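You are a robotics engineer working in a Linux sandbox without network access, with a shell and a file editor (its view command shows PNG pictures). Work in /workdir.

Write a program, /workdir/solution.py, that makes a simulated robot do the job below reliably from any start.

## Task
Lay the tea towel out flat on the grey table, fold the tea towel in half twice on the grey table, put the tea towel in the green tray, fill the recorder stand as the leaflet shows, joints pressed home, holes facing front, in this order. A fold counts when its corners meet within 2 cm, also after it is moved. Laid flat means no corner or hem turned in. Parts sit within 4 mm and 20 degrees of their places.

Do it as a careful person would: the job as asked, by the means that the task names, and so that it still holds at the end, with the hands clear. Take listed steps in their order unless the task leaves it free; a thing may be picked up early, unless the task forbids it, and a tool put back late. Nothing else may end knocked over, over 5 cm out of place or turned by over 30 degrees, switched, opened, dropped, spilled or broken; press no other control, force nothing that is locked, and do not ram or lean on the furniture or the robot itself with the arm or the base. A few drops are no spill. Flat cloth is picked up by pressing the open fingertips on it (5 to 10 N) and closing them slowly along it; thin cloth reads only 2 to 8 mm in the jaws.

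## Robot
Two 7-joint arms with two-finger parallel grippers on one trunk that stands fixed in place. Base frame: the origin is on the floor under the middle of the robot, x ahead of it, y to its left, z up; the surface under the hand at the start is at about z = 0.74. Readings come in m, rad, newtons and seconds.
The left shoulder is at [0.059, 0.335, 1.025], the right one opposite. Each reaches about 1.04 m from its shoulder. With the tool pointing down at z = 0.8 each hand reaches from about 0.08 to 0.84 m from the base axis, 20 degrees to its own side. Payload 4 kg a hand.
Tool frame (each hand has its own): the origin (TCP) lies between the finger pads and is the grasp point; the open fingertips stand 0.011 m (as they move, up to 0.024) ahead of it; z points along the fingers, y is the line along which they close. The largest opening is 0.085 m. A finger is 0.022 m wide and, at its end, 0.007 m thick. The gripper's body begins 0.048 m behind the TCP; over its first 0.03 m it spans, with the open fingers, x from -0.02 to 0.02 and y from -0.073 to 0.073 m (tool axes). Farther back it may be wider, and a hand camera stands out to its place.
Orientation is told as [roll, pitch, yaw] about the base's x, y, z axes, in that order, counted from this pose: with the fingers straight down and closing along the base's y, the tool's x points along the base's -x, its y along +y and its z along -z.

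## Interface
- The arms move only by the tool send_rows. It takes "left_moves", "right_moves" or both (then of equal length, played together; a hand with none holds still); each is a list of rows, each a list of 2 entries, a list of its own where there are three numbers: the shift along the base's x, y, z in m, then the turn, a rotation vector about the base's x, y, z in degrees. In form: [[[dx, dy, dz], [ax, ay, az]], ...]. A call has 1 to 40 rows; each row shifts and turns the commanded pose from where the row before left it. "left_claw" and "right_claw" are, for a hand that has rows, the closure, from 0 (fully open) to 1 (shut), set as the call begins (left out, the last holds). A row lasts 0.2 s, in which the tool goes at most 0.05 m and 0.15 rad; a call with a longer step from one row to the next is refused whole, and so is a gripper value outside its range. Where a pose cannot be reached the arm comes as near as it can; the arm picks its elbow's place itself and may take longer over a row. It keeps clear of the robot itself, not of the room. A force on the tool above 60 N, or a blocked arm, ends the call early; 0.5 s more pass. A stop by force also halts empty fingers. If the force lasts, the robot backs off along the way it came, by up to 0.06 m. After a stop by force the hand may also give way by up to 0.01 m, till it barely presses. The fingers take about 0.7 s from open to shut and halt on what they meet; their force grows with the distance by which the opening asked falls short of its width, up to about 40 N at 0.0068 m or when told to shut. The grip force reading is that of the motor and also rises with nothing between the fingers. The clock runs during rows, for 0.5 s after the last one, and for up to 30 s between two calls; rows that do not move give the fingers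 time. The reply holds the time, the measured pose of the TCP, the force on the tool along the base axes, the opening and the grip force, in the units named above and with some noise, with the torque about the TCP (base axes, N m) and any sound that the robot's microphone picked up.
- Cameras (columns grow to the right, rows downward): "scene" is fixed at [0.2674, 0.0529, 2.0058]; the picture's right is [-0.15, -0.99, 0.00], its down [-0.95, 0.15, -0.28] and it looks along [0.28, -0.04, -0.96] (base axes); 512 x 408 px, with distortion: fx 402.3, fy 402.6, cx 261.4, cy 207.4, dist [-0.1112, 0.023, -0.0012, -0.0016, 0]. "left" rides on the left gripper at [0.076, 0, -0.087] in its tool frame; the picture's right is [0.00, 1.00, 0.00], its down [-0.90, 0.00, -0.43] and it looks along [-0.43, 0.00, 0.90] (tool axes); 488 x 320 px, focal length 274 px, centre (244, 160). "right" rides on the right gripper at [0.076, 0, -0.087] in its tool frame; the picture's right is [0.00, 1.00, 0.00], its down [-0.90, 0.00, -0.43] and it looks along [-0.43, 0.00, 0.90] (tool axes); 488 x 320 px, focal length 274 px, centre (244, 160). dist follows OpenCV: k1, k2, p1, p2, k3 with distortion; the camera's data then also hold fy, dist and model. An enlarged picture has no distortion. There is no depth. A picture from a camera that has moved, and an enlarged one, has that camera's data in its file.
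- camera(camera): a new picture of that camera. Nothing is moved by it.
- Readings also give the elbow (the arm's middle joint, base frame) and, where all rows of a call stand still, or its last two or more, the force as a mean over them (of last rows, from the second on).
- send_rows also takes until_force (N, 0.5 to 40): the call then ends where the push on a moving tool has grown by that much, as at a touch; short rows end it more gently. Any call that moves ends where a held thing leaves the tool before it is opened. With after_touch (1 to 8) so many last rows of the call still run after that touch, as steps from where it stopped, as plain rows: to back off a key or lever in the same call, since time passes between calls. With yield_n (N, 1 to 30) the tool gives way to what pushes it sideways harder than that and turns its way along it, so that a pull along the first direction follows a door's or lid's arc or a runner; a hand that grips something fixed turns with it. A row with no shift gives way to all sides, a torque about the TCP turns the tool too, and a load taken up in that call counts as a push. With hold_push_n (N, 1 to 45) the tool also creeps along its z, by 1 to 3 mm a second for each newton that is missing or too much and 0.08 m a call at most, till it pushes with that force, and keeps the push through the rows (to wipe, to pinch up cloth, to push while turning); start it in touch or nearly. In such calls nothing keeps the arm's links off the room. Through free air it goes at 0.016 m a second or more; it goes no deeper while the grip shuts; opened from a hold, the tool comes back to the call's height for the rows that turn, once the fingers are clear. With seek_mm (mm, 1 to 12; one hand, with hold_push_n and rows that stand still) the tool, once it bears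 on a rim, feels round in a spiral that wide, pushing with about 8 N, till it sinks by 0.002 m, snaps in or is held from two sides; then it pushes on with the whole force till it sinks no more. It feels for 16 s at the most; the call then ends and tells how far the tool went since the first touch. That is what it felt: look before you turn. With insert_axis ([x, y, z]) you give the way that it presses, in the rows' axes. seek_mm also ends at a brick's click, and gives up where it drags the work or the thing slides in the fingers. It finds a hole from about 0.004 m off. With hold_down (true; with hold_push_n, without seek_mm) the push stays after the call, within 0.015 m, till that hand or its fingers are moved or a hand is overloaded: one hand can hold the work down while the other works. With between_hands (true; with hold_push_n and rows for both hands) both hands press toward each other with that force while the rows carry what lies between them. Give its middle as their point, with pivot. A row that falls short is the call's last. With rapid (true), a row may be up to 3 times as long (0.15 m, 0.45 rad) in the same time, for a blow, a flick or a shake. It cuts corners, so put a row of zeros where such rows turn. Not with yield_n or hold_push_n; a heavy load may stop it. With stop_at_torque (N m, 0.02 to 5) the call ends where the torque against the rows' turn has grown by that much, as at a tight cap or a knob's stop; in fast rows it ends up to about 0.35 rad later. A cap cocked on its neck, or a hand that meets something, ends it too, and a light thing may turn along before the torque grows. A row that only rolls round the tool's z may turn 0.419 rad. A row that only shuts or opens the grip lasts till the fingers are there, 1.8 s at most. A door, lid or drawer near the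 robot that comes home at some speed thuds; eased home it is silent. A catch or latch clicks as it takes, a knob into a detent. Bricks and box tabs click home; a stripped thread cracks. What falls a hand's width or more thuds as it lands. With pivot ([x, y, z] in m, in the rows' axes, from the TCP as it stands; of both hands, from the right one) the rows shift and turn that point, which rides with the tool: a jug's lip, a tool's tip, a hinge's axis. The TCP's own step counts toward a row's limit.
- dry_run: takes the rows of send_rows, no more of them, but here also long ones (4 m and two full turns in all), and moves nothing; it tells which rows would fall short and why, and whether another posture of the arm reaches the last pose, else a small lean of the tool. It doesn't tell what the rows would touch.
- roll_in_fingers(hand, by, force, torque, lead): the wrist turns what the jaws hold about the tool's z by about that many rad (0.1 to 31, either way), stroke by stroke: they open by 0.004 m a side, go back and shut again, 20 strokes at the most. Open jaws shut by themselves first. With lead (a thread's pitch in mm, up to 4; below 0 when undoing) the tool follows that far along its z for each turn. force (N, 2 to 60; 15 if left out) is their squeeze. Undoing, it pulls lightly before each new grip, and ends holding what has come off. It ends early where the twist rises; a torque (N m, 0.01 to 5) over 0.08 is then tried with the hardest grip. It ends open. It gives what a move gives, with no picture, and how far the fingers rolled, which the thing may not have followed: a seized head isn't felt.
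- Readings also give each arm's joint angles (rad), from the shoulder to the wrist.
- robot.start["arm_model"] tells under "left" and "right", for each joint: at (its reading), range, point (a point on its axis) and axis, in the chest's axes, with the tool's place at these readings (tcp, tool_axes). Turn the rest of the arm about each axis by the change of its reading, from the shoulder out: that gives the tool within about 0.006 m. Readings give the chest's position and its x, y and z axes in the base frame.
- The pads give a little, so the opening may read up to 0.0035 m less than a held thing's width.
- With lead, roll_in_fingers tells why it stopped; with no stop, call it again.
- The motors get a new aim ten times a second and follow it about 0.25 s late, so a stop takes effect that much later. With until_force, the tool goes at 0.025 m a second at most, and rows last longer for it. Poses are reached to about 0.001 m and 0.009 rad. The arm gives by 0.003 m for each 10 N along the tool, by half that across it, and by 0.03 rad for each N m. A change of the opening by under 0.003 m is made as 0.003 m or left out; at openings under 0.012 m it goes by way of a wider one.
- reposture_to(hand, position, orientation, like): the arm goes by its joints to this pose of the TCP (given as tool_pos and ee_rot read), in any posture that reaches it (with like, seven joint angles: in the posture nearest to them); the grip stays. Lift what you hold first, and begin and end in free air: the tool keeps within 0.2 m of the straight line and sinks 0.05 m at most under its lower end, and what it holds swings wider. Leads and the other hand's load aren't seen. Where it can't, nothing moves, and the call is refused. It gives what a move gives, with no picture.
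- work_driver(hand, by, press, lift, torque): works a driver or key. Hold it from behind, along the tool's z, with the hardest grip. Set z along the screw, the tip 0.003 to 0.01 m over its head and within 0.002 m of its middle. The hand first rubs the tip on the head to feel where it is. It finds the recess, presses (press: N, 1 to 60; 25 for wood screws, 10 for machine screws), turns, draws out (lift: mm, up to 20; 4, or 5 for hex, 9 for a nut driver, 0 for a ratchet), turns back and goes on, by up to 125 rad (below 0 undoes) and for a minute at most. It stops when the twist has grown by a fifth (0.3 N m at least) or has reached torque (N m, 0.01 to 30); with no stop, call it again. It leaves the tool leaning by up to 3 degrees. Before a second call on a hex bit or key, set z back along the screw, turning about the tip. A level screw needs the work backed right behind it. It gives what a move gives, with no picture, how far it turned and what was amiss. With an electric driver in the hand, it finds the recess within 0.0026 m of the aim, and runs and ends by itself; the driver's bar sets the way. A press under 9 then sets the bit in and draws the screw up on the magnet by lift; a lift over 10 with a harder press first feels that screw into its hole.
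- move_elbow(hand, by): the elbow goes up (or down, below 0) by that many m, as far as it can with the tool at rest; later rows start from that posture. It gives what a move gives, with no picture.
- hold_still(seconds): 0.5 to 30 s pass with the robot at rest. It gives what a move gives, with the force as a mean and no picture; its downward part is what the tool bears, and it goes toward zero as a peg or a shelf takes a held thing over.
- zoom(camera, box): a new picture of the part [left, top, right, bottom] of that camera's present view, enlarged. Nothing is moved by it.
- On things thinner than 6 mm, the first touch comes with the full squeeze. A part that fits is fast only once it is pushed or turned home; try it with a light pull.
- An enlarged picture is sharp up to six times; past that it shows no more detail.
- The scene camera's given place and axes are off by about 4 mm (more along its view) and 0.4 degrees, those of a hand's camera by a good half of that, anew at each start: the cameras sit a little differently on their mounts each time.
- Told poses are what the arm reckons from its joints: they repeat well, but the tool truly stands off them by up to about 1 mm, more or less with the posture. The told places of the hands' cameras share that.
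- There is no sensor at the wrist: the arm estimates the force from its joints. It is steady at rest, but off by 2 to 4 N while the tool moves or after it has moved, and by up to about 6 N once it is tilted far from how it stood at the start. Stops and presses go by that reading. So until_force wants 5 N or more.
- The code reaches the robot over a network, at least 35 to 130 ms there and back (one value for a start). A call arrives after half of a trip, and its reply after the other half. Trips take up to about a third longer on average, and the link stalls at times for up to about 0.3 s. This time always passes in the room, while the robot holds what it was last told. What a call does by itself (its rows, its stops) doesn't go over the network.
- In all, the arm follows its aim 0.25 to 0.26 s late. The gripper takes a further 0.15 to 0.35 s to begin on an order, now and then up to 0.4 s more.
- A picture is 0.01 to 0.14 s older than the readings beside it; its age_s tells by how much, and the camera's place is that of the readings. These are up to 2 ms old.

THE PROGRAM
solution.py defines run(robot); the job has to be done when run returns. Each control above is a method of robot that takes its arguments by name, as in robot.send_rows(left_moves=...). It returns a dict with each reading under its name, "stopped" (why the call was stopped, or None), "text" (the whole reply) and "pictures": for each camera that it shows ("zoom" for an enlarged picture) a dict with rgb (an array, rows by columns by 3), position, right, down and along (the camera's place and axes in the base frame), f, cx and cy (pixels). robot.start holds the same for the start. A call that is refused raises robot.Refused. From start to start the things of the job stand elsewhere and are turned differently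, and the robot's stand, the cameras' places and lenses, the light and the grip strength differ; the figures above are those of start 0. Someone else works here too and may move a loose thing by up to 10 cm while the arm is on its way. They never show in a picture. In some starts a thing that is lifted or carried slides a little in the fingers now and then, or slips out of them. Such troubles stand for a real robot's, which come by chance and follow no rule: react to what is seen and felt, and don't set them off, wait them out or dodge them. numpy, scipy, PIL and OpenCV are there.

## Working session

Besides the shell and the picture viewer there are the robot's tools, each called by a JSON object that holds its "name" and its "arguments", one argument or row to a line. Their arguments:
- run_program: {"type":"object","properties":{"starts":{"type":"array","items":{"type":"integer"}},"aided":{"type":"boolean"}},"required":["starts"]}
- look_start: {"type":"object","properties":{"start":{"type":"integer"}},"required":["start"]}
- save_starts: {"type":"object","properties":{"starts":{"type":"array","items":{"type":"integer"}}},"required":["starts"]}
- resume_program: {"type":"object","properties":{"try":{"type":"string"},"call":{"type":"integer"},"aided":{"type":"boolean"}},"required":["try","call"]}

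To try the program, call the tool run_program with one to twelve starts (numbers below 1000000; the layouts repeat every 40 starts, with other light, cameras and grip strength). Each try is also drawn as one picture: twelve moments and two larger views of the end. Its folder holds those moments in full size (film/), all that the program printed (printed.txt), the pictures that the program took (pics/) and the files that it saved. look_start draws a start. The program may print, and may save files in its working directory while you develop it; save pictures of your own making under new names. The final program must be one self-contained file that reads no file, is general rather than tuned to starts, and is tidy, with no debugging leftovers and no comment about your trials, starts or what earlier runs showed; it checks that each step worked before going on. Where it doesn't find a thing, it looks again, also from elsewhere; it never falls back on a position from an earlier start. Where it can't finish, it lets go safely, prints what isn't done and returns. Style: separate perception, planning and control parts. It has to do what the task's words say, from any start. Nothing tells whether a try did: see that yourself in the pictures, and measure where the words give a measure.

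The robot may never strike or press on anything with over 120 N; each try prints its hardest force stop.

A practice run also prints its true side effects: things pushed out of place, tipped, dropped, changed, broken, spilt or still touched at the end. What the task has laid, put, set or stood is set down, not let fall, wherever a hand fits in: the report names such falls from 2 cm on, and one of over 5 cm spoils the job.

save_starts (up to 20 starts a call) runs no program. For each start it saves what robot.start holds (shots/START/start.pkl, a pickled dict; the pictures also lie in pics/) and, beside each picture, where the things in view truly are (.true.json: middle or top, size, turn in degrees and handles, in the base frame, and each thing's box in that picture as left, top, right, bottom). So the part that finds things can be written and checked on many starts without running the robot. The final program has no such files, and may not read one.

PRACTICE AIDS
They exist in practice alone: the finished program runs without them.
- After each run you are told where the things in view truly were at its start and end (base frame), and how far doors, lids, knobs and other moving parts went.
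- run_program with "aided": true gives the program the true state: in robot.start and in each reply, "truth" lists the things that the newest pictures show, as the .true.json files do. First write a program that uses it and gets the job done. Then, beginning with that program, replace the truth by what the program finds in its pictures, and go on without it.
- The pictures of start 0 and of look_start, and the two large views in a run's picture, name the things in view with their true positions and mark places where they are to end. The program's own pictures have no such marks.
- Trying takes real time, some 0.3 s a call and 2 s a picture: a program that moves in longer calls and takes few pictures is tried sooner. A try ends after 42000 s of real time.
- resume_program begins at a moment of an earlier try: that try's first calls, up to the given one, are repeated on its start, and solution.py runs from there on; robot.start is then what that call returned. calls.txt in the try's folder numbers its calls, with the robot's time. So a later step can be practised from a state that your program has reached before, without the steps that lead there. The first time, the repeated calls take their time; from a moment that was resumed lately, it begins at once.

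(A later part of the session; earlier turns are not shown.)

```bash
cd /workdir && wc -l src/*.py && cat src/80_towel.py
```

```text
    90 src/00_head.py
   132 src/10_picture.py
   176 src/20_scene.py
   195 src/30_towel.py
   261 src/40_parts.py
   272 src/50_reach.py
    52 src/55_scene.py
   437 src/60_cloth.py
   173 src/65_grasps.py
   133 src/70_arms.py
    62 src/75_survey.py
   514 src/80_towel.py
   361 src/90_recorder.py
    25 src/99_run.py
  2883 total


STANDBY = Pose([0.42, -0.37, 1.1], 180)
STROKE, LIGHT_PRESS, PRESS, FIRM_PRESS, HARD_PRESS = 4, 6, 8, 11, 16
LEAST_GAP = {1: 0.0007, 2: 0.002, 4: 0.0037}
EVENLY = dict.fromkeys(HANDS, np.zeros(2))


class TowelJob(Worker):
    """Lays the towel out, folds it twice and puts it in the tray."""

    def __init__(self, arms, scene):
        super().__init__(arms, scene)
        self.lane = towel_lane(scene)
        self.lane_y = scene.table.local(self.lane.origin)[1]
        self.ledge, self.pinch_press = None, PRESS
        self.place = self.lane.world([0.27, -0.08])

    def run(self):
        """Returns what is left undone."""
        home, undone = self.scene.tray, []
        try:
            self.fold_into_tray()
        except Trouble as trouble:
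            undone.append(f'the towel does not lie folded in the tray ({trouble})')
        try:
            self.let_go()
            self.slide_tray(home)
        except Trouble as trouble:
            undone.append(f'the tray is not back in its place ({trouble})')
        return undone

    def fold_into_tray(self, tries=4):
        """Goes through all steps, and begins anew where one of them fails."""
        for attempt in range(1, tries + 1):
            try:
                self.let_go()
                self.slide_tray(tray_berth(self.scene.table))
                if attempt > 1 and self.see().openness < 0.4:
                    self.shake_out()
                self.fold_once(self.square_up(self.spread()))
                self.stow(self.fold_again())
                if attempt == 1 and getattr(self, 'again', 0): log('TROUBLE again'); continue  # DBG
                return
            except Trouble as trouble:
                log('TROUBLE', trouble)  # DBG
                if self.arms.calls > getattr(self, 'cap', 350): raise  # DBG
                if attempt == tries:
                    raise

    def withdraw_right(self):
        left, right = (self.arms.pose(hand) for hand in HANDS)
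        if left.p[1] - right.p[1] < ELBOW_ROOM:
            self.travel('left', beside(left, right))
        if not self.arms.arrived({'right': STANDBY}):
            self.travel('right', STANDBY)

    def see(self, size=0.6, distance=0.52):
        """Looks at the towel from above, and again where it is if the picture does not show all of it."""
        self.withdraw_right()
        elsewhere, in_part = [self.scene.table.world([-0.05, y]) for y in (0.05, 0.3, -0.15)], False
        for _ in range(6):
            target = at_height(self.place - 0.1 * size * self.lane.axes[0], CLOTH_Z)
            above = self.look('left', target, 180, 0, distance, size)
            towel = above and Towel([above], Frame(self.place, self.lane.angle))
            if towel and towel.area > 0.01:
                self.place = towel.centre
                if in_part or above.shows(above.pixels(at_height(self.place + 1.04 * (towel.outline - self.place), CLOTH_Z))).all():
                    self.tell(towel)  # DBG
                    return towel
                in_part = True
            elif elsewhere:
                self.place = elsewhere.pop(0)
            size, distance = 0.6, 0.54
        raise Trouble('the towel was not found')

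    def tell(self, towel):  # DBG
        s, T = towel.sheet(), self.arms.truth.get('tea towel'); log('SEE area', towel.area, 'sides', s.sides, 'fault', s.fault, 'skew', towel.skew())  # DBG
        if T: C = np.array(T['own_corners']); log('TRUE open', T['lies_open'], 'top', T['top_z'], '03 12 01 23 02 13', [int(1000 * length(C[i] - C[j])) for i, j in ((0, 3), (1, 2), (0, 1), (2, 3), (0, 2), (1, 3))])  # DBG
  # DBG
    def see_hems(self, towel):
        """The short hems of the towel just seen; a second look from aside gives the heights of its tips."""
        pose, target, turn = self.arms.pose('left'), at_height(towel.centre, CLOTH_Z), turned([1, 0, 0], -16)
        aside = Pose.of(target + turn @ (pose.p - target), turn @ pose.axes)
        if towel.aside is None and in_reach('left', aside):
            self.arms.go({'left': aside})
            towel.aside = self.arms.close_up('left', target, 0.5)
        for h in short_hems(towel, self.lane).values() if not hasattr(towel, 'told') else (): towel.told = 1; log('HEM', h.facing, h.whole or h.surer, round(h.merit, 1), 'x', round(self.lane.local(h.frame.origin)[0], 2), round(wrap(h.frame.angle - self.lane.angle)), [(round(c.inward), round(c.sharp, 1)) for c in map(h.corners.get, HANDS)], 'off', [int(1000 * np.linalg.norm(np.array(self.arms.truth['tea towel']['own_corners'])[:, :2] - c.tip, axis=1).min()) for c in map(h.corners.get, HANDS) if self.arms.truth])  # DBG
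        return short_hems(towel, self.lane)

    def slide_tray(self, goal):
        """Slides the tray by its rim, first across the table and then along it, or back the same way."""
        table = self.scene.table
        for _ in range(4):
            tray = self.see_tray()
            if length(tray.origin - goal.origin) < 0.015 and abs(tray.angle - goal.angle) < 6:
                return
            inner, outer = sorted((table.local(frame.origin) for frame in (tray, goal)), key=lambda place: place[1])
            poses = tray_slide([tray, Frame(table.world([inner[0], outer[1]]), table.angle), goal])
            self.travel('left', poses[0].backed(0.05), but='tray', opening=0.03)
            if not self.arms.move({'left': poses[0]}, until_force=10):
                self.arms.stay(['left'], opening=0)
                if self.arms.gap('left') > 0.0008:
                    self.arms.move(*({'left': pose} for pose in poses[1:]), step=0.02)
                    self.scene.tray = goal
                self.arms.stay(['left'], opening=0.02)
            self.lift_off(['left'])
        raise Trouble('the tray did not slide')

    def see_tray(self):
        self.withdraw_right()
        for place, distance in ((self.scene.tray.origin, 0.48), (self.scene.table.world([-0.08, 0.38]), 0.58)):
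            picture = self.look('left', at_height(place, TABLE_Z), 180, 0, distance)
            tray = picture and find_tray([picture], self.scene.table)
            log('tray', tray, self.arms.truth.get('green tray', {}).get('centre'))  # DBG
            if tray:
                self.scene.tray = tray
                return tray
        raise Trouble('the tray was not found')

    def lift_off(self, hands, by=0.06):
        self.arms.move({hand: self.arms.pose(hand).backed(by) for hand in hands}, step=0.02)

    def press(self, poses, opening, force):
        self.descend(poses, opening)
        return self.bear_down(poses, force)

    def bear_down(self, hands, force):
        """Presses the fingertips on the cloth; returns that force as the arms read it, for their readings are off."""
        readings = {hand: force + float(np.clip(self.arms.force(hand)[2], 0, 4)) for hand in hands}
        self.arms.stay(hands, 3, hold_push_n=min(readings.values()))
        return readings

    def descend(self, poses, opening):
        """Brings the fingertips down to the cloth."""
        poses = {hand: pose.backed(finger_reach(opening) - finger_reach(0)) for hand, pose in poses.items()}
        above = {hand: pose.backed(0.08) for hand, pose in poses.items()}
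        left, right = above.get('left', REST['left']), above.get('right', STANDBY)
        self.travel('left', beside(left, right), opening=opening)
        if 'right' in poses:
            self.travel('right', right, hand_balls(opening), opening=opening)
        self.arms.move(above, poses, step=0.025)
        if not self.arms.arrived(poses, 0.03):
            raise Trouble('a hand did not get down to the towel')

    def work_jaws(self, toward, start, end, force):
        """Closes or opens pressing jaws slowly. The finger on the side that `toward` points to, if any, stays in its place."""
        openings = np.linspace(start, end, int(abs(end - start) / 0.012) + 2)
        for before, opening in zip(openings, openings[1:]):
            rows = {hand: [[[*(way * (before - opening) / 4), 0], [0, 0, 0]]] * 2 for hand, way in toward.items()}
            self.arms.send(rows, opening=opening, hold_push_n=force)

    def drag(self, legs, opening=DRAG_OPENING, force=LIGHT_PRESS):
        """Presses the fingertips on the cloth, slides them through the legs and lifts them off; a hand that stays presses harder."""
        if legs is None:
            raise Trouble('the towel cannot be slid from where it lies')
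        readings = self.press(legs[0], opening, force)
        for hand in legs[0].keys() - legs[1].keys():
            self.arms.stay([hand], 3, hold_push_n=FIRM_PRESS)
        sunk = {hand: self.arms.pose(hand).p - pose.p for hand, pose in legs[0].items()}
        self.arms.move(*({hand: leg[hand].shifted(sunk[hand]) for hand in leg} for leg in legs[1:]), step=0.01, rest=1,
                       hold_push_n=float(np.mean([readings[hand] for hand in legs[1]])))
        self.lift_off(legs[0])
        self.place = np.mean([pose.p[:2] for pose in legs[-1].values()], 0)

    def carry(self, legs, step):
        """Takes hanging cloth through the legs; if it slips from one hand, the other still lays it down."""
        try:
            self.arms.go(*legs, step=step)
        except Trouble as trouble:
            log('TROUBLE carrying', trouble)  # DBG
            apart = [sum(length(self.arms.pose(hand).p - pose.p) for hand, pose in leg.items()) for leg in legs]
            self.arms.go(*legs[int(np.argmin(apart)):], step=step)

    def let_go(self):
        """Lowers whatever hangs from the hands onto the lane, opens them and lifts them off."""
        poses = {hand: self.arms.pose(hand) for hand in HANDS if self.arms.gap(hand) < 0.015}
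        if any(self.arms.gap(hand) > 0.0008 and pose.p[2] > TOUCH_Z + 0.06 for hand, pose in poses.items()):
            shift = at_height(self.lane.world([0.25, 0]), TOUCH_Z + 0.03) - np.mean([pose.p for pose in poses.values()], 0)
            self.arms.move({hand: pose.shifted(shift) for hand, pose in poses.items()}, step=0.025)
        self.arms.stay(HANDS, opening=0.04)
        low = [hand for hand in HANDS if self.arms.pose(hand).p[2] < TOUCH_Z + 0.05]
        if low:
            self.lift_off(low)

    def shake_out(self):
        """Lets the towel hang from a single corner, so that its folds fall open, and lays it down."""
        self.lay_out(any_corner(self.see(), self.lane, self.scene.obstacles('tray')), 1)

    def spread(self):
        """Lays the towel out by its short hems in turn, and tidies it, until it lies flat; returns it as seen then."""
        towel, far_favour = self.see(), 1.2
        for _ in range(12):
            if self.arms.calls > getattr(self, 'cap', 350) + 100: break  # DBG
            try:
                facing = self.take_up(towel, far_favour)
                towel, far_favour = self.iron(self.smooth(facing)), np.clip(far_favour - 1.7 * facing, -2.2, 2.9)
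            except Trouble as trouble:
                log('TROUBLE spreading', trouble)  # DBG
                self.let_go()
                towel, far_favour = self.see(), -far_favour
            if towel.is_flat():
                log('FLAT')  # DBG
                return towel
        raise Trouble('the towel does not lie flat')

    def take_up(self, towel, far_favour):
        """Brings the better short hem into place and lays the towel out by it; returns the way that it faces."""
        straightened = shifted = False
        stuck = set()
        for keep in (2, 2, 2, -3, 3, 3, 3):
            hems = [hem for hem in self.see_hems(towel).values() if hem.facing not in stuck]
            hem = max(hems, key=lambda hem: hem.merit + far_favour * (hem.facing > 0), default=None)
            if hem is None:
                break
            ready = hem.lies_ready(towel, self.lane) or (straightened and (was_whole or not hem.whole))
            grips = ready and hem.grips(towel, self.scene.obstacles())
            if not (grips and laying(grips, hem.facing, self.lane)):
                straightened = self.bring(towel, hem, shifted)
            elif self.lay_out(grips, hem.facing):
                log('HEM ->', hem.facing, 'laid')  # DBG
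                return hem.facing
            else:
                log('HEM ->', hem.facing, 'miss')  # DBG
                straightened = False
            before, towel = towel, self.see()
            far_favour, shifted, was_whole = keep * hem.facing, not straightened, hem.whole
            if towel.lies_like(before) and (ready or shifted):
                stuck.add(hem.facing)
                straightened = False
        self.shake_out()
        log('HEM ->', 1, 'shaken')  # DBG
        return 1

    def bring(self, towel, hem, shifted):
        """Draws the hem straight within reach, or first shifts all the towel; returns whether it did the former."""
        lane, facing, obstacles = self.lane, hem.facing, self.scene.obstacles()
        x, askew = hem.place_on(lane)
        opened, farthest = hem.ends_open(towel, lane), hem_line(lane)
        if opened and facing > 0 and not hem.lies_ready(towel, lane):
            start = towel.centre - 0.07 * lane.axes[0]
            self.drag(dragging(start, start + (farthest + 0.04 - x) * lane.axes[0], 0, obstacles))
            self.place = lane.world([0.18, 0])
            log('HEM ->', facing, 'towed')  # DBG
            return False
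        limits = (0.28, farthest + 0.06 * opened) if facing > 0 else (HEM_MARGIN, 0.1)
        goal = Frame(lane.world([np.clip(x + 0.03 * facing, *limits), 0]), lane.angle)
        legs, turn = hem.straightening(goal, obstacles), np.clip(askew, -20, 35) - askew
        if legs and -50 < askew < 100 and (opened or shifted or hem.has_room(goal)):
            self.drag(legs, 0)
            self.place = goal.world([-0.17 * facing, 0])
            log('HEM ->', facing, 'straightened' if hem.whole else 'pulled')  # DBG
            return True
        self.drag(dragging(towel.centre, hem.making_room(goal, towel.centre, turn), turn, obstacles))
        log('HEM ->', facing, 'shifted')  # DBG
        return False

    def smooth(self, facing):
        """Draws the hem that was held to its place, then strokes out the near hem and draws the other; returns the towel as seen then."""
        towel = self.see()
        for way, hand in ((facing, None), (-1, 'left'), (-1, 'right'), (-facing, None)):
            hem = not towel.is_flat() and self.see_hems(towel).get(way)
            if hem and (self.stroke(hem, hand) if hand else self.draw_home(towel, hem)):
                log('HEM ->', way, hand or 'drawn')  # DBG
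                self.place = self.lane.world([HEM_MARGIN + HALF_SIZE[0], 0])
                towel = self.see()
        return towel

    def stroke(self, hem, hand):
        legs = hem.is_pleated() and hem.stroking(hand, self.scene.obstacles())
        if legs:
            self.drag(legs, 0, STROKE)
        return bool(legs)

    def draw_home(self, towel, hem):
        goal, obstacles = hem.home(self.lane), self.scene.obstacles()
        legs, opening = hem.whole and hem.straightening(goal, obstacles), 0
        if not legs and hem.facing > 0 and self.lane.local(towel.outline)[:, 0].min() < 0.01:
            legs, opening = dragging(*(frame.world([-0.05, 0]) for frame in (hem.frame, goal)), 0, obstacles), DRAG_OPENING
        if legs:
            self.drag(legs, opening)
        return bool(legs)

    def iron(self, towel):
        """Pushes over the tips that stand up from the open towel and presses them flat; returns it as seen then."""
        for least, corner in itertools.product((0.0055, 0.0075), range(4)):
            legs = towel.is_open() and towel.bluntness()[corner] > least and ironing(towel.sheet(), corner, self.scene.obstacles())
            if legs:
                self.iron_tip(legs)
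                log('HEM ->', 1 if corner in (0, 3) else -1, 'iro' + 'LLRR'[corner])  # DBG
                towel = self.see()
        return towel

    def iron_tip(self, legs):
        self.descend(legs[0], 0)
        self.arms.move(legs[1], step=0.008)
        self.arms.stay(legs[1], 7, hold_push_n=FIRM_PRESS)
        self.lift_off(legs[1])

    def lay_out(self, grips, facing):
        """Pinches the towel's edge, lifts it, lays it along the lane and lets the edge out; returns whether the pinches held."""
        hands, legs = list(grips), laying(grips, facing, self.lane)
        inward = {hand: heading(grip.inward) for hand, grip in grips.items()}
        self.press({hand: grip.pose for hand, grip in grips.items()}, PINCH_OPENING, self.pinch_press)
        self.work_jaws(inward, PINCH_OPENING, 0, self.pinch_press)
        self.lift_off(hands, 0.05)
        held = all(map(self.holds, hands))
        if held:
            self.carry(legs[:3], 0.025)
            self.arms.stay(hands, 3)
            self.spy()  # DBG
            self.carry(legs[3:], 0.025)
            inward = {hand: heading(self.lane.angle + grip.laid_inward) for hand, grip in grips.items()}
        else:
            self.arms.move({hand: self.arms.pose(hand).at_z(TOUCH_Z + 0.004) for hand in hands}, step=0.02)
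        self.arms.stay(hands, 3, hold_push_n=LIGHT_PRESS)
        self.work_jaws(inward, 0, PINCH_OPENING, LIGHT_PRESS)
        self.lift_off(hands)
        self.place, self.pinch_press = self.lane.world([0.2, 0]), PRESS if held else FIRM_PRESS
        return held

    def square_up(self, towel):
        """Pulls the weave square, for the corners of a skewed towel cannot meet."""
        for _ in range(3):
            legs = abs(towel.skew()) > 0.006 and squaring(towel, self.scene.obstacles())
            if legs:
                self.drag(legs, 0, FIRM_PRESS)
                towel = self.see()
        return towel.sheet()

    def fold_once(self, sheet):
        """Lifts the towel's middle line so that the halves hang together, and lays it down; the right hand keeps its grip."""
        legs = self.take_crease(sheet)
        self.lift_off(HANDS, 0.02)
        self.carry(legs[1:7], 0.02)
        self.arms.stay(HANDS, 3)
        self.carry(legs[7:], 0.015)
        self.arms.stay(['left'], opening=0.04)
        self.lift_off(['left'])

    def take_crease(self, sheet):
        """Pinches a ridge at both ends of the middle line, again if one is amiss; returns the legs of the fold."""
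        for _ in range(3):
            legs = folding(sheet, self.lane, self.scene.obstacles())
            self.press(legs[0], CREASE_OPENING, HARD_PRESS)
            self.work_jaws(EVENLY, CREASE_OPENING, 0.012, HARD_PRESS)
            self.lift_off(HANDS, 0.008)
            self.arms.stay(HANDS, 2, opening=0)
            for hand in HANDS: self.peek(hand)  # DBG
            if all(0.001 < self.arms.gap(hand) < 0.0045 for hand in HANDS):
                return legs
            self.arms.stay(HANDS, 5, opening=0.01, hold_push_n=FIRM_PRESS)
            self.work_jaws(EVENLY, 0.01, CREASE_OPENING + 0.006, FIRM_PRESS)
            self.lift_off(HANDS)
            sheet = self.see().sheet()
        raise Trouble('the middle of the towel could not be pinched')

    def peek(self, hand, size=.12): self.arms.close_up(hand, self.arms.pose(hand).backed(-.015).p, size)  # DBG
  # DBG
    def lower_crease(self):
        """Brings the right hand down to the table with the crease; returns where the halved towel lies, reckoned from it."""
        right = self.arms.pose('right')
        tip = right.backed(-FINGERTIP).p
        self.arms.move({'right': right.shifted(at_height(0.006 * self.lane.axes[0], TABLE_Z + TOUCHING + 0.003 - tip[2]))}, step=0.01)
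        return Frame(Frame(tip[:2], self.lane.angle).world([0.024, -CREASE_INSET['right']] + HALF_SIZE * [-0.5, 0.5]), self.lane.angle)

    def slide_half(self, start, goal):
        """Slides the halved towel with the left hand pressing on it and the right one gripping its crease."""
        legs = turning(start, goal, self.arms.pose('right'), self.scene.obstacles())
        self.arms.move({'left': legs[0]['left'].backed(0.06)}, opening=DRAG_OPENING)
        self.arms.move({'left': legs[0]['left'].backed(finger_reach(DRAG_OPENING) - finger_reach(0))}, step=0.025)
        self.arms.stay(['left'], 3, hold_push_n=PRESS)
        sunk = self.arms.pose('left').p - legs[0]['left'].p
        self.arms.move(*({**leg, 'left': leg['left'].shifted(sunk)} for leg in legs[1:]), step=0.01, rest=1)
        self.lift_off(['left'])
        if not self.holds('right'):
            raise Trouble('the crease has slipped out of the fingers')

    def slide_quarter(self, start, goal):
        self.drag(dragging(start.origin, goal.origin, goal.angle - start.angle, self.scene.obstacles()))
        self.withdraw_right()

    def holds(self, hand, layers=1):
        return self.arms.gap(hand) > LEAST_GAP[layers]

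    def tips(self, frame):
        return {hand: frame.local(self.arms.pose(hand).backed(-finger_reach(0)).p) for hand in HANDS}

    def take_corners(self, slide, place, stack):
        """Takes the corners at the ledge with the left hand, and slides the towel first if need be; returns it as seen then."""
        deeper = 0
        for _ in range(8):
            picture = self.look('left', at_height(place.origin, CLOTH_Z), 270, 15, 0.42, stack.size.max() + 0.07)
            towel = picture and Towel([picture], Frame(place.origin, self.lane.angle))
            if not (towel and towel.area > 0.01 and towel.sheet().measures(stack.size, 0.045, 0.022)):
                break
            sheet = towel.sheet().unbent(1.015 * stack.size[1])
            miss = [-stack.overhang - deeper, 0] - self.ledge.local(sheet.corners[1])
            log('NOTE ledge', (1000 * self.ledge.local(sheet.corners)).round().astype(int).tolist(), 'CALLS', self.arms.calls); self.tell(towel)  # DBG
            if (np.abs(miss) > [0.004, 0.025]).any():
                place = Frame(sheet.frame.origin + miss @ self.ledge.axes, place.angle)
                slide(Frame(sheet.frame.origin, place.angle), place)
                continue
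            self.scoop(sheet, stack.depth + deeper)
            if self.holds('left', stack.layers if deeper < 0.007 else 1):
                return sheet
            self.slip_out({'left': self.arms.pose('left')})
            deeper += 0.004
        raise Trouble('the corners of the towel could not be taken')

    def left_side(self, sheet):
        """The frame along the towel's left side where that crosses the table's edge."""
        far, near = self.ledge.local(sheet.corners[:2])
        return Frame(self.ledge.world([0, np.interp(0, *zip(near, far))]), self.ledge.angle + bearing(far - near))

    def scoop(self, sheet, depth):
        edge = Frame(self.left_side(sheet).origin, self.ledge.angle)
        lifting, shutting = scooping(edge, depth)
        self.arms.go({'left': side_pose('left', edge, (0.1, 0.04, 0.2))}, {'left': lifting[0]}, opening=SCOOP_OPENING)
        self.arms.move(*({'left': pose} for pose in lifting[1:3]), step=0.008); self.peek('left'); lifting = lifting[2:]  # DBG
        self.arms.move(*({'left': pose} for pose in lifting[1:]), step=0.008)
        self.peek('left')  # DBG
        for opening, pose in shutting.items():
            self.arms.move({'left': pose}, step=0.003, opening=opening)
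        self.peek('left')  # DBG

    def slip_out(self, poses):
        """Opens hands that lean in from their sides and draws their lower fingers out from under the cloth."""
        parted = {hand: pose.shifted(0.006 * np.sign(pose.axes[2, 1]) * pose.axes[:, 1]) for hand, pose in poses.items()}
        self.arms.move(parted, opening=0.016, rest=2)
        self.arms.move({hand: pose.shifted(at_height(0.025 * SIDE[hand] * self.ledge.axes[1], 0.008))
                        for hand, pose in parted.items()}, step=0.006)
        self.lift_off(poses, 0.08)
        self.arms.move({hand: Pose(self.arms.pose(hand).p, 180 + 90 * SIDE[hand]) for hand in poses})

    def fold_again(self):
        """Turns one end of the halved towel over onto the other, holding it at both sides; returns the towel as seen then."""
        self.ledge = ledge(self.scene.table, max(self.lane_y + 0.08, 0.22))
        place = Frame(at_ledge(self.ledge, HALF), self.ledge.angle - 90)
        self.slide_half(self.lower_crease(), place)
        sheet = self.take_corners(self.slide_half, place, HALF)
        edge = self.left_side(sheet)
        tips, (far_left, _, _, far_right) = self.tips(edge), edge.local(sheet.corners)
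        legs = flipping(edge, tips, {'left': far_left[0] - 0.014, 'right': far_right[0] - 0.005 - CREASE_INSET['right']})
        log('NOTE aim 0 0 true', (1000 * (edge.local(np.array(self.arms.truth['tea towel']['own_corners'])) - far_left)).round().tolist() if self.arms.truth else '')  # DBG
        self.arms.move(*legs, step=0.015, rest=1)
        for hand in HANDS: self.peek(hand, .2)  # DBG
        self.slip_out(legs[-1])
        self.place = edge.world([0.2, -0.1])
        return self.see_folded()

    def see_folded(self):
        """The twice folded towel's outline, which is too large if the corners do not meet."""
        sheet = self.see(0.34, 0.48).sheet()
        if not sheet.measures(QUARTER_SIZE, 0.032, 0.018):
            raise Trouble('the corners do not meet')
        return sheet

    def stow(self, sheet):
        """Slides the hems out over the table's edge and the tray in behind, lifts the towel by its hems and lays it in."""
        edge = self.ledge = ledge(self.scene.table, self.lane_y + 0.035)
        place = Frame(at_ledge(edge, QUARTER), edge.angle + 90)
        self.slide_quarter(sheet.frame, place)
        self.slide_tray(Frame(place.origin + 0.26 * edge.axes[0], edge.angle))
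        sheet = self.take_corners(self.slide_quarter, place, QUARTER)
        self.nip(*nipping(edge, sheet.corners[2]))
        legs = stowing(edge, self.tips(edge), edge.local(self.scene.tray.origin) - edge.local(sheet.frame.origin))
        self.carry(legs[:5], 0.015)
        self.arms.stay(HANDS, 2)
        self.spy()  # DBG
        self.carry(legs[5:], 0.015)
        together = self.holds('left', QUARTER.layers)
        self.arms.move({hand: pose.shifted(-0.008 * SIDE[hand] * pose.axes[:, 1]) for hand, pose in legs[-1].items()},
                       opening=0.025, rest=2)
        self.lift_off(HANDS, 0.08)
        self.place = self.scene.tray.origin
        if not together:
            raise Trouble('the corners have come apart')
        self.settle()

    def settle(self):
        """Slides the folded towel to the middle of the tray unless it lies within the rim, and presses its corners together."""
        for _ in range(3):
            tray, sheet = self.see_tray(), self.see(0.34, 0.48).sheet()
            if box_distance(*tray.local(sheet.corners).T, TRAY_SIZE).max() < 0:
                for legs in filter(None, (ironing(sheet, corner, self.scene.obstacles('tray'), 0.011, 0.035) for corner in (0, 1))):
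                    self.iron_tip(legs)
                return self.see_folded()
            turn = wrap(tray.angle - sheet.frame.angle, 45)
            self.drag(dragging(sheet.frame.origin, tray.origin, turn, self.scene.obstacles('tray')))
        raise Trouble('the towel hangs over the rim')

    def nip(self, pose, excess):
        """Takes the overhanging end of the second crease with the right hand; an end that droops is first drawn in."""
        inward = self.ledge.axes[0]
        self.travel('right', pose.shifted([0, -0.08, 0.06]), hand_balls(NIP_OPENING), opening=NIP_OPENING)
        for draw, force in ((excess, PRESS), (0.003, FIRM_PRESS), (0.006, FIRM_PRESS), (0.008, HARD_PRESS)):
            start, opening = pose.shifted(-draw / 2 * inward), NIP_OPENING + draw
            self.arms.move({'right': start.backed(0.035)}, {'right': start}, step=0.015, opening=opening)
            reading = self.bear_down(['right'], force)['right']
            if draw:
                self.arms.move({'right': self.arms.pose('right').shifted(draw * inward)}, step=0.004, hold_push_n=reading)
            self.work_jaws({'right': inward}, opening, 0, reading)
            self.lift_off(['right'], 0.012)
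            self.peek('right')  # DBG
            if self.holds('right'):
                return
        raise Trouble('the crease could not be taken')

    def spy(self):  # DBG
        arms = self.arms; r = arms.robot; c = r.camera(camera='scene')['pictures']['scene']; arms.calls += 1  # DBG
        d = np.mean([arms.pose(h).p for h in HANDS if arms.gap(h) < .014 or h == 'left'], 0); d[2] = (d[2] + .74) / 2; h = d[2] - .62; d = d - c['position']  # DBG
        u, v = np.array([c['cx'], c['cy']]) + c['f'] * np.array([d @ c['right'], d @ c['down']]) / (d @ c['along']); h *= c['f'] / (d @ c['along']); H, W = c['rgb'].shape[:2]  # DBG
        with contextlib.suppress(Exception): arms.keep('scene', r.zoom(camera='scene', box=[int(np.clip(a, 0, m)) for a, m in zip((u - 1.3 * h, v - h, u + 1.3 * h, v + h), (W, H, W, H))]))  # DBG
```

```bash
cd /workdir && cat src/60_cloth.py
```

```text
FINGERTIP = 0.022
TOUCH_Z = TABLE_Z + 0.029
PINCH_OPENING = 0.052
CORNER_INSET = 0.045
HEM_INSET = 0.035
CREASE_INSET = {'left': 0.022, 'right': 0.013}
CREASE_OPENING = 0.044
RIDGE = 0.014
SCOOP_OPENING = 0.072
SCOOP_LEAN = 45
NIP_OPENING = 0.036
DRAG_OPENING = 0.066
TIP_INSET = 0.018
HEM_MARGIN = 0.028
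OFF_EDGE = 0.022
ELBOW_ROOM = 0.25
TOUCHING = TOUCH_Z - TABLE_Z - FINGERTIP


@dataclass(eq=False)
class Stack:
    """The folded towel: how far it may jut out over the table's edge, and how deep its corners are gripped there."""
    size: np.ndarray
    layers: int
    overhang: float
    depth: float


HALF, QUARTER = Stack(HALF_SIZE, 2, 0.022, 0.019), Stack(QUARTER_SIZE, 4, 0.025, 0.025)


def towel_lane(scene):
    """The frame, on the table's front edge, of a strip beside the stand and the leaflet that takes the open towel."""
    table = scene.table
    things = ((scene.stand, STAND_SIZE), (scene.leaflet, LEAFLET_SIZE + 0.02), (scene.board, BOARD_SIZE + 0.08))
    free_from = max(table.local(frame.corners(size))[:, 1].max() for frame, size in things)
    spare = table.local(tray_berth(table).origin)[1] - TRAY_SIZE[1] / 2 - TOWEL_SIZE[1] - free_from
    for margin in np.minimum((0.07, 0.055, 0.04), spare / 2):
        lane = Frame(table.world([-TABLE_SIZE[0] / 2, free_from + margin + TOWEL_SIZE[1] / 2]), table.angle)
        if length(lane.world(TOWEL_SIZE * [1, -0.42]) - SHOULDER['right'][:2]) < 0.77:
            break
    return lane


def tray_berth(table):
    """Where the tray waits, at the table's left end, while the towel needs the room."""
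    x, y = (TABLE_SIZE - TRAY_SIZE - [0.07, 0.03]) / 2
    return Frame(table.world([np.clip(0.73 - table.world([0, y])[0], -x, x), y]), table.angle)


def tray_slide(frames):
    """Poses of the left hand on the tray's left rim, all with one lean, for the tray in each of the frames."""
    for lean in sorted(range(-30, 45, 2), key=abs):
        poses = [Pose(at_height(frame.world([0, TRAY_SIZE[1] / 2 - 0.0015]), TRAY_RIM_Z + 0.007), frame.angle + 180,
                      lean * heading(frame.angle)) for frame in frames]
        if all(in_reach('left', pose) and in_reach('left', pose.backed(0.05)) for pose in poses):
            return poses
    raise Trouble('the tray is out of reach')


def arm_balls(hand, pose, opening):
    """Balls that fill the forearm and the hand, save the fingertips."""
    balls = hand_balls(opening)
    return np.concatenate([placed(balls[balls[:, 2] < -0.01], pose), forearm_balls(hand, pose)])


def room_for(hand, pose, opening, obstacles):
    """The clearance of the arm in the pose and on the way down to it."""
    balls = arm_balls(hand, pose, opening)
    return clearance(np.concatenate([balls, balls - 0.07 * np.r_[pose.axes[:, 2], 0]]), obstacles)


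def room_between(leg, opening):
    left, right = (arm_balls(hand, leg[hand], opening) for hand in HANDS)
    return float((np.linalg.norm(left[:, None, :3] - right[:, :3], axis=2) - left[:, 3:] - right[:, 3]).min())


def beside(left, right):
    """The left hand's pose, moved aside as far as the right arm needs to come and go."""
    return left.shifted([0, max(0, ELBOW_ROOM - (left.p[1] - right.p[1]))])


def pinch_pose(hand, place, yaw, obstacles=(), near_lean=0):
    """A pose with both fingertips on the table, either side of the place; None if there is none."""
    for more in sorted(range(-44, 45, 2), key=abs):
        pose = Pose(at_height(place, TOUCH_Z), yaw, (near_lean + more) * heading(yaw))
        if in_reach(hand, pose) and room_for(hand, pose, PINCH_OPENING, obstacles) > 0.008:
            return pose
    return None


def tip_pose(hand, point, yaw, obstacles=(), ways=(0,), near_lean=0):
    """A pose with the shut fingertips at the point, leaned no more than need be; None if there is none."""
    outward = bearing(np.asarray(point) - SHOULDER[hand])
    for lean, way in itertools.product(sorted(range(-50, 71, 2), key=abs), ways):
        pose = Pose(point, yaw, lean * heading(outward + way) + near_lean * heading(yaw)).backed(FINGERTIP)
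        if in_reach(hand, pose) and (not obstacles or room_for(hand, pose, 0, obstacles) > 0.01):
            return pose
    return None


def hem_line(lane):
    """How far along the lane a hem may lie for the hands to stand nearly upright on its corners."""
    return next((x for x in np.arange(0.38, 0.28, -0.01) if length(lane.world([x, -0.12]) - SHOULDER['right'][:2]) < 0.73), 0.28)


@dataclass(eq=False)
class Grip:
    """A pinch at the towel's edge: the pose, the way into the cloth, and that way, the yaw and the lean in the lane."""
    pose: Pose
    inward: float
    laid_inward: float
    laid_yaw: float
    lean: float

    @property
    def place(self):
        """Where the fingertips meet."""
        return self.pose.backed(-FINGERTIP).p[:2] + PINCH_OPENING / 2 * heading(self.inward)


def edge_grip(hand, corner, laid_inward, laid_yaw, obstacles):
    inset, lean = (HEM_INSET, 20) if corner.sharp is None else (CORNER_INSET, 0)
    pose = pinch_pose(hand, corner.tip + inset * heading(corner.inward), laid_yaw + wrap(corner.inward - laid_inward), obstacles, lean)
    return pose and Grip(pose, corner.inward, laid_inward, laid_yaw, lean)


@dataclass(eq=False)
class Hem:
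    """Two tips of the towel, by the hand that takes each; `facing` is 1 for a far hem and -1 for a near one."""
    corners: dict
    facing: int
    merit: float
    whole: bool

    @property
    def span(self):
        return length(self.corners['left'].tip - self.corners['right'].tip)

    @property
    def surer(self):
        """The hand whose tip is more likely a true corner."""
        return max(HANDS, key=lambda hand: self.corners[hand].sharp - 0.1 * SIDE[hand])

    @property
    def frame(self):
        """The middle between the tips, facing away from the robot."""
        left, right = (self.corners[hand].tip for hand in HANDS)
        return Frame((left + right) / 2, wrap(bearing(left - right) - 90))

    def is_pleated(self):
        return self.span < 0.275 and sum(corner.sharp for corner in self.corners.values()) > 1.1

    def place_on(self, lane):
        """How far along the lane it lies, and how far askew."""
        return lane.local(self.frame.origin)[0], wrap(self.frame.angle - lane.angle)

    def ends_open(self, towel, lane):
        """Whether it is the end of a towel that lies more or less open along the lane."""
        return towel.openness > 0.5 and abs(self.place_on(lane)[1]) < 30

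    def lies_ready(self, towel, lane):
        return self.ends_open(towel, lane) and self.place_on(lane)[0] < hem_line(lane) + 0.07

    def diagonal(self, hand):
        """The way into the cloth from a corner of the straight hem, in its frame."""
        return -SIDE[hand] * (90 + 45 * self.facing)

    def home(self, lane):
        """Its frame when the towel lies open on the lane."""
        return Frame(lane.world([HEM_MARGIN + TOWEL_SIZE[0] * (self.facing > 0), 0]), lane.angle)

    def has_room(self, goal):
        """Whether drawing the hem to the goal takes it away from the rest of the towel."""
        if self.whole:
            return self.facing * goal.local(self.frame.origin)[0] < 0.06
        x, y = goal.local(self.corners[self.surer].tip)
        return self.facing * x < 0.04 and SIDE[self.surer] * y + self.facing * x < 0.02

    def making_room(self, goal, centre, turn):
        """Where the towel's centre has to go, as it is turned, for the hem to have room."""
        point, place = (self.frame.origin, [0, 0]) if self.whole else (self.corners[self.surer].tip, [-0.05 * self.facing, 0])
        return goal.world(place) - Frame(np.zeros(2), turn).world(point - centre)

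    def grips(self, towel, obstacles):
        """Pinches along the corners' diagonals, or on the hem short of a corner that is hidden; None if there is no room."""
        grips = {}
        for hand, corner in self.corners.items():
            if self.whole or hand == self.surer:
                grips[hand] = edge_grip(hand, corner, self.diagonal(hand), 180 - 45 * self.facing * SIDE[hand], obstacles)
            else:
                place = towel.along_hem(self.corners[self.surer], -SIDE[hand] * self.facing)
                grips[hand] = edge_grip(hand, place, 90 + 90 * self.facing, 180 + 90 * SIDE[hand], obstacles)
        if None in grips.values():
            return None
        shut = {hand: grip.pose.shifted(PINCH_OPENING / 2 * heading(grip.inward)) for hand, grip in grips.items()}
        return grips if room_between(shut, 0) > 0.003 else None

    def straightening(self, goal, obstacles):
        """Legs for fingertips that press on the sure corners and draw the hem straight near the goal; None if there are none."""
        goals = (Frame(goal.world([0, aside]), goal.angle) for aside in (0, -0.02, 0.02))
        return next(filter(None, (self.drawing(goal, obstacles) for goal in goals)), None)

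    def drawing(self, goal, obstacles):
        start, ways = self.frame, {}
        for hand in HANDS if self.whole else [self.surer]:
            corner, inward = self.corners[hand], self.diagonal(hand)
            inset, turn = TIP_INSET + min(corner.height, 0.02) / 2, np.clip(wrap(start.angle + inward - corner.inward), -50, 50)
            ways[hand] = np.linspace((*start.local(corner.tip + inset * heading(corner.inward)), 180 - turn),
                                     (*([0, SIDE[hand] * TOWEL_SIZE[1] / 2] + inset * heading(inward)), 180), 5)
        legs = []
        for i, (*place, angle) in enumerate(np.linspace((*start.origin, start.angle), (*goal.origin, goal.angle), 5)):
            legs.append({hand: tip_pose(hand, at_height(Frame(np.array(place), angle).world(way[i, :2]), TABLE_Z + TOUCHING),
                                        angle + way[i, 2], obstacles, (0, -30, 30)) for hand, way in ways.items()})
        return None if any(None in leg.values() or (self.whole and room_between(leg, 0) < 0.03) for leg in legs) else legs

    def stroking(self, hand, obstacles):
        """Legs for an upright fingertip that strokes its end of the hem outward while the other holds it; None if there are none."""
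        def pose(own, out):
            place = self.frame.world([-0.013 * self.facing, SIDE[own] * out])
            return tip_pose(own, at_height(place, TABLE_Z + TOUCHING), self.frame.angle + 180 + 90 * SIDE[own], obstacles, (0, -30, 30))

        held = np.clip(self.span / 2 - 0.022, 0.056, 0.08)
        legs = [{OTHER[hand]: pose(OTHER[hand], held), hand: pose(hand, 0.056)}, {hand: pose(hand, TOWEL_SIZE[1] - self.span / 2)}]
        return legs if all(own and length(own.lean) < 13 for leg in legs for own in leg.values()) else None


def short_hems(towel, lane):
    """The likeliest far hem and near hem on the table, by the way they face."""
    hems = []
    for first, last, merit, whole in towel.hems:
        hem = Hem({'left': last, 'right': first}, 1, merit + 2 * whole, whole)
        if abs(wrap(hem.frame.angle - lane.angle - 15)) > 90:
            hem = replace(hem, corners={'left': first, 'right': last}, facing=-1)
        if lane.local([first.tip, last.tip])[:, 0].max() > 0.008:
            hems.append(replace(hem, merit=hem.merit - (abs(wrap(hem.frame.angle - lane.angle - 25)) > 80)))
    return {hem.facing: hem for hem in sorted(hems, key=lambda hem: hem.merit)}


def any_corner(towel, lane, obstacles):
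    """A grip on the most corner-like tip that a hand can pinch and carry, by that hand."""
    corners = sorted(towel.corners().values(), key=lambda corner: -corner.sharp)
    for corner, hand, laid_yaw in itertools.product(corners, HANDS, (90, 270)):
        grips = {hand: edge_grip(hand, corner, 180, laid_yaw, obstacles)}
        if grips[hand] and laying(grips, 1, lane):
            return grips
    raise Trouble('no corner of the towel can be reached')


def ironing(sheet, corner, obstacles, height=0.001, sweep=0.06):
    """Legs for fingertips that go out along a corner's diagonal, just clear of the cloth; None if there are none."""
    hand, tip = HANDS[corner // 2], sheet.corners[corner]
    inward = bearing(unit(sheet.corners[[corner - 1, corner - 3]] - tip).sum(0))
    poses = [tip_pose(hand, at_height(tip + inset * heading(inward), TABLE_Z + TOUCHING), 180 + wrap(inward + 90, 90), obstacles,
                      (0, -30, 30)) for inset in (sweep, 0.004)]
    return None if None in poses else [{hand: pose.shifted(UP * (height + 0.011 * heading(length(pose.lean))[1]))} for pose in poses]


def squaring(towel, obstacles):
    """Legs for two fingertips that stretch the shorter diagonal, farther than it springs back; None if there are none."""
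    skew = towel.skew()
    left, right = towel.sheet().corners[[1, 3] if skew > 0 else [0, 2]]
    along, legs = unit(left - right), []
    for inset in (0.045, 0.045 - 0.35 * (abs(skew) + 0.01)):
        legs.append({hand: tip_pose(hand, at_height(corner - SIDE[hand] * inset * along, TABLE_Z + TOUCHING), 180, obstacles,
                                    (0, -30, 30)) for hand, corner in zip(HANDS, (left, right))})
    return None if any(None in leg.values() for leg in legs) else legs


def dragging(start, goal, turn, obstacles):
    """Legs for one open hand that presses on cloth, slides it to the goal and turns it; None if there are none."""
    options = []
    for hand, yaw in itertools.product(HANDS, range(60, 301, 30)):
        way = np.linspace((*start, yaw - turn / 2), (*goal, yaw + turn / 2), 5)
        poses = [pinch_pose(hand, row[:2], row[2], obstacles) for row in way]
        if None not in poses:
            effort = max(length(pose.lean) for pose in poses) + abs(yaw - 180) / 30 + 5 * (hand == 'right')
            options.append((effort, [{hand: pose} for pose in poses]))
    return min(options, key=lambda option: option[0])[1] if options else None


def holding(frame, height, grips, obstacles):
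    """Poses on a frame's y axis, tipped about it no more than need be; `grips` holds each hand's y, yaw and lean along y."""
    for pitch in sorted(range(-36, 37, 3), key=abs) if height > TOUCHING else [0]:
        leg = {}
        for hand, (y, yaw, lean) in grips.items():
            pose = Pose(at_height(frame.world([0, y]), TABLE_Z + FINGERTIP + height), frame.angle + yaw, lean * frame.axes[1])
            leg[hand] = Pose.of(pose.p, turned(at_height(frame.axes[1], 0.0), pitch) @ pose.axes, pose.yaw)
        if all(in_reach(*item) for item in leg.items()) and (len(leg) == 1 or room_between(leg, DRAG_OPENING) > 0.02) \
                and all(room_for(*item, DRAG_OPENING, obstacles) > 0.012 for item in leg.items()):
            return leg
    return None


def folding(sheet, lane, obstacles):
    """Legs that take up the ends of the middle line, let the halves hang, and draw them onto the lane over the table's edge."""
    crease, hang = sheet.frame, HALF_SIZE[0] - RIDGE
    inward = -0.07 * crease.axes[0] * (crease.origin[0] > 0.5)
    across = np.linspace((*(crease.origin + inward), crease.angle), (*lane.world([-OFF_EDGE, 0]), lane.angle), 5)
    end = max(hang + 0.04, 0.49 - lane.origin[0])
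    way = [(-OFF_EDGE, 0.014), (end - 0.01, 0.012), (end, 0.03)]
    stations = [(crease, TOUCHING), (crease, 0.05), *((Frame(row[:2], row[2]), hang + 0.025) for row in across),
                *((Frame(lane.world([x, 0]), lane.angle), height) for x, height in way)]
    for right_lean, left_lean, left_yaw in itertools.product((0, 8, 16), (0, -8, 8), (270, 90)):
        legs = []
        for frame, height in stations:
            left, right = (sheet.size[1] / 2 - CREASE_INSET[hand] - 0.002 * (height > TOUCHING) for hand in HANDS)
            legs.append(holding(frame, height, {'left': (left, left_yaw, left_lean), 'right': (-right, 270, right_lean)}, obstacles))
        if None not in legs:
            return legs
    raise Trouble('the middle of the towel is out of reach')


def side_pose(hand, frame, point, roll=0, lean=SCOOP_LEAN, opening=0):
    """A hand that leans in from its own side of a frame, with its lower fingertip at a point: x, y and height.

    It leans farther than asked where its wrist would come too near the shoulder.
    """
    for more in range(16):
        pose = Pose(at_height(frame.world(point[:2]), TABLE_Z + point[2]), frame.angle + 180 + SIDE[hand] * roll,
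                    -SIDE[hand] * (lean + more) * frame.axes[1])
        pose = pose.shifted(pose.axes @ [0, SIDE[hand] * opening / 2, -finger_reach(opening)])
        if wrist_span(hand, pose) > 0.285:
            break
    return pose


def ledge(table, from_y):
    """The first place, going left along the table's front edge, at which the left hand can get under a corner that juts out."""
    for y in np.linspace(from_y, 0.32, 16):
        frame = Frame(table.world([-TABLE_SIZE[0] / 2, y]), table.angle)
        if length(side_pose('left', frame, (-QUARTER.overhang, -0.015, 0)).lean) < SCOOP_LEAN + 3.5:
            break
    return frame


def at_ledge(edge, stack):
    """The middle of a folded towel whose near left corner juts out at the ledge."""
    return edge.world(stack.size[::-1] * [0.5, -0.5] - [stack.overhang, 0])


def scooping(edge, depth):
    """Poses that lift an overhanging corner on the lower finger, and poses by opening that shut the upper finger on it.

    The cloth clings to the finger, which would bunch it up by going far in over the table.
    """
    held = (-0.015, -depth, 0.009)
    way = [(-0.02, y, height) for y, height in ((0.018, 0.05), (0.018, -0.031), (0.003 - depth, -0.031), (0.003 - depth, 0.004))]
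    return ([side_pose('left', edge, point, opening=SCOOP_OPENING) for point in way + [held]],
            {opening: side_pose('left', edge, held, opening=opening) for opening in (0.054, 0.037, 0.022, 0.01, 0)})


def turning(half, goal, holder, obstacles):
    """Legs that slide the halved towel round, the left hand pressing on it and the right one, at `holder`, gripping its crease."""
    legs = []
    for *origin, angle in np.linspace((*half.origin, half.angle), (*goal.origin, goal.angle), 7):
        frame = Frame(np.array(origin), angle)
        right = Pose.of(at_height(frame.world(half.local(holder.p)), holder.p[2]), turned(UP, angle - half.angle) @ holder.axes)
        legs.append({'left': pinch_pose('left', frame.world([0, 0.105]), angle + 270, obstacles), 'right': right})
    if any(leg['left'] is None for leg in legs):
        raise Trouble('the halved towel cannot be turned')
    return legs


def flipping(edge, tips, ends):
    """Legs that turn the near end of the towel over onto the far one; the fingertips go from `tips` to the x in `ends`."""
    way = [(0.07, 0.035, 40, 52, 5), (0.28, 0.083, 75, 62, 18), (0.54, 0.122, 100, 65, 26), (0.78, 0.096, 130, 60, 32),
           (0.91, 0.052, 158, 50, 37), (0.96, 0.02, 176, 45, 40), (1, 0.018, 178, 45, 40)]
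    legs = []
    for part, height, roll, *leans in way:
        outward = 0.004 * part - 0.001 - 0.008 * heading(roll)[1]
        legs.append({hand: side_pose(hand, edge, (x + part * (ends[hand] - x), y + SIDE[hand] * outward, height), roll, lean)
                     for (hand, (x, y)), lean in zip(tips.items(), leans)})
    return legs


def pitched(hand, pose):
    """The pose, tipped about the edge of its fingertips no more than the arm needs."""
    for pitch in sorted(range(-70, 71, 2), key=abs):
        option = Pose.of(pose.backed(-FINGERTIP).p, pose.axes @ turned([1, 0, 0], pitch), pose.yaw).backed(FINGERTIP)
        wrist = option.backed(WRIST_TO_TCP).p - SHOULDER[hand]
        if length(wrist) < 0.7 and forearm_to(wrist) @ option.axes[:, 2] > -0.2:
            return option
    raise Trouble('the tray is out of reach')


def nipping(edge, corner):
    """The right hand's pose astride the overhanging end of the second crease, and by how much that end juts out too far."""
    x, y = edge.local(corner) + [0.026, 0.016]
    return Pose(at_height(edge.world([max(x, 0.002) - NIP_OPENING / 2, y]), TOUCH_Z + 0.003), edge.angle + 90), max(-0.002 - x, 0)


def stowing(edge, tips, shift):
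    """Legs that lift the folded towel by its hems, held at `tips`, till it hangs, and lay it down again `shift` away.

    The left hand lies nearly level while the towel hangs, or it would twist the corners.
    """
    way = [(0, 0.02, 0.05, 25, 54), (0, 0.09, 0.14, 60, 72), (0, 0.16, 0.19, 80, 78), (0, 0.18, 0.245, 85, 80),
           (1, 0.205, 0.245, 85, 80), (1, 0.21, 0.2, 85, 80), (1, 0.125, 0.17, 70, 77), (1, 0.065, 0.13, 55, 72),
           (1, 0.022, 0.075, 30, 56), (1, -0.004, 0.025, 0, 33)]
    legs = []
    for part, ahead, height, roll, lean in way:
        left, right = (tips[hand] + part * shift + [ahead, 0] for hand in HANDS)
        behind = (right[0] - left[0]) * heading(-roll)
        poses = {'left': side_pose('left', edge, (*left, height), roll, lean),
                 'right': Pose(at_height(edge.world([left[0] + behind[0], right[1]]), TABLE_Z + height + behind[1]),
                               edge.angle + 90).backed(FINGERTIP)}
        legs.append({hand: pitched(hand, pose) for hand, pose in poses.items()})
    return legs


def laying(grips, facing, lane):
    """Legs that lift the grips until the towel hangs free, and lay it the way that the hem faces; None if there are none.

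    Where a part of the hem hangs loose beyond a grip, the hands drift the other way, so that it trails.
    """
    places = [grip.place for grip in grips.values()]
    width = length(places[0] - places[-1])
    drift = sum(SIDE[hand] * (width / 2 - 0.1) for hand, grip in grips.items() if grip.lean)

    def pose(hand, lean, x, height):
        place = lane.world([x, SIDE[hand] * width / 2 + drift * max(1 - height / 0.13, -1)])
        yaw = lane.angle + grips[hand].laid_yaw
        return tip_pose(hand, at_height(place, TABLE_Z + height), yaw, near_lean=lean) if height else pinch_pose(hand, place, yaw, (), lean)

    if facing > 0:
        x = hem_line(lane) - 0.05
        way = [(x - 0.06, 0.22), (x - 0.12, 0.4), (-OFF_EDGE, 0.4), *np.linspace((-OFF_EDGE, 0.27), (x - 0.08, 0.05), 4), (x, 0)]
    else:
        way = [(0.16, 0.22), (0.3, 0.4), (0.52, 0.38), *np.linspace((0.45, 0.31), (0.18, 0.05), 4), (0.11, 0)]
    for apart in (0, 4, 8, 12, 18):
        leans = {hand: grip.lean - apart * SIDE[hand] * np.sign(heading(grip.laid_yaw)[1]) for hand, grip in grips.items()}
        legs = [{hand: pose(hand, lean, *station) for hand, lean in leans.items()} for station in way]
        if all(None not in leg.values() and (len(leg) == 1 or room_between(leg, 0) > 0) for leg in legs):
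            return legs
    return None
```

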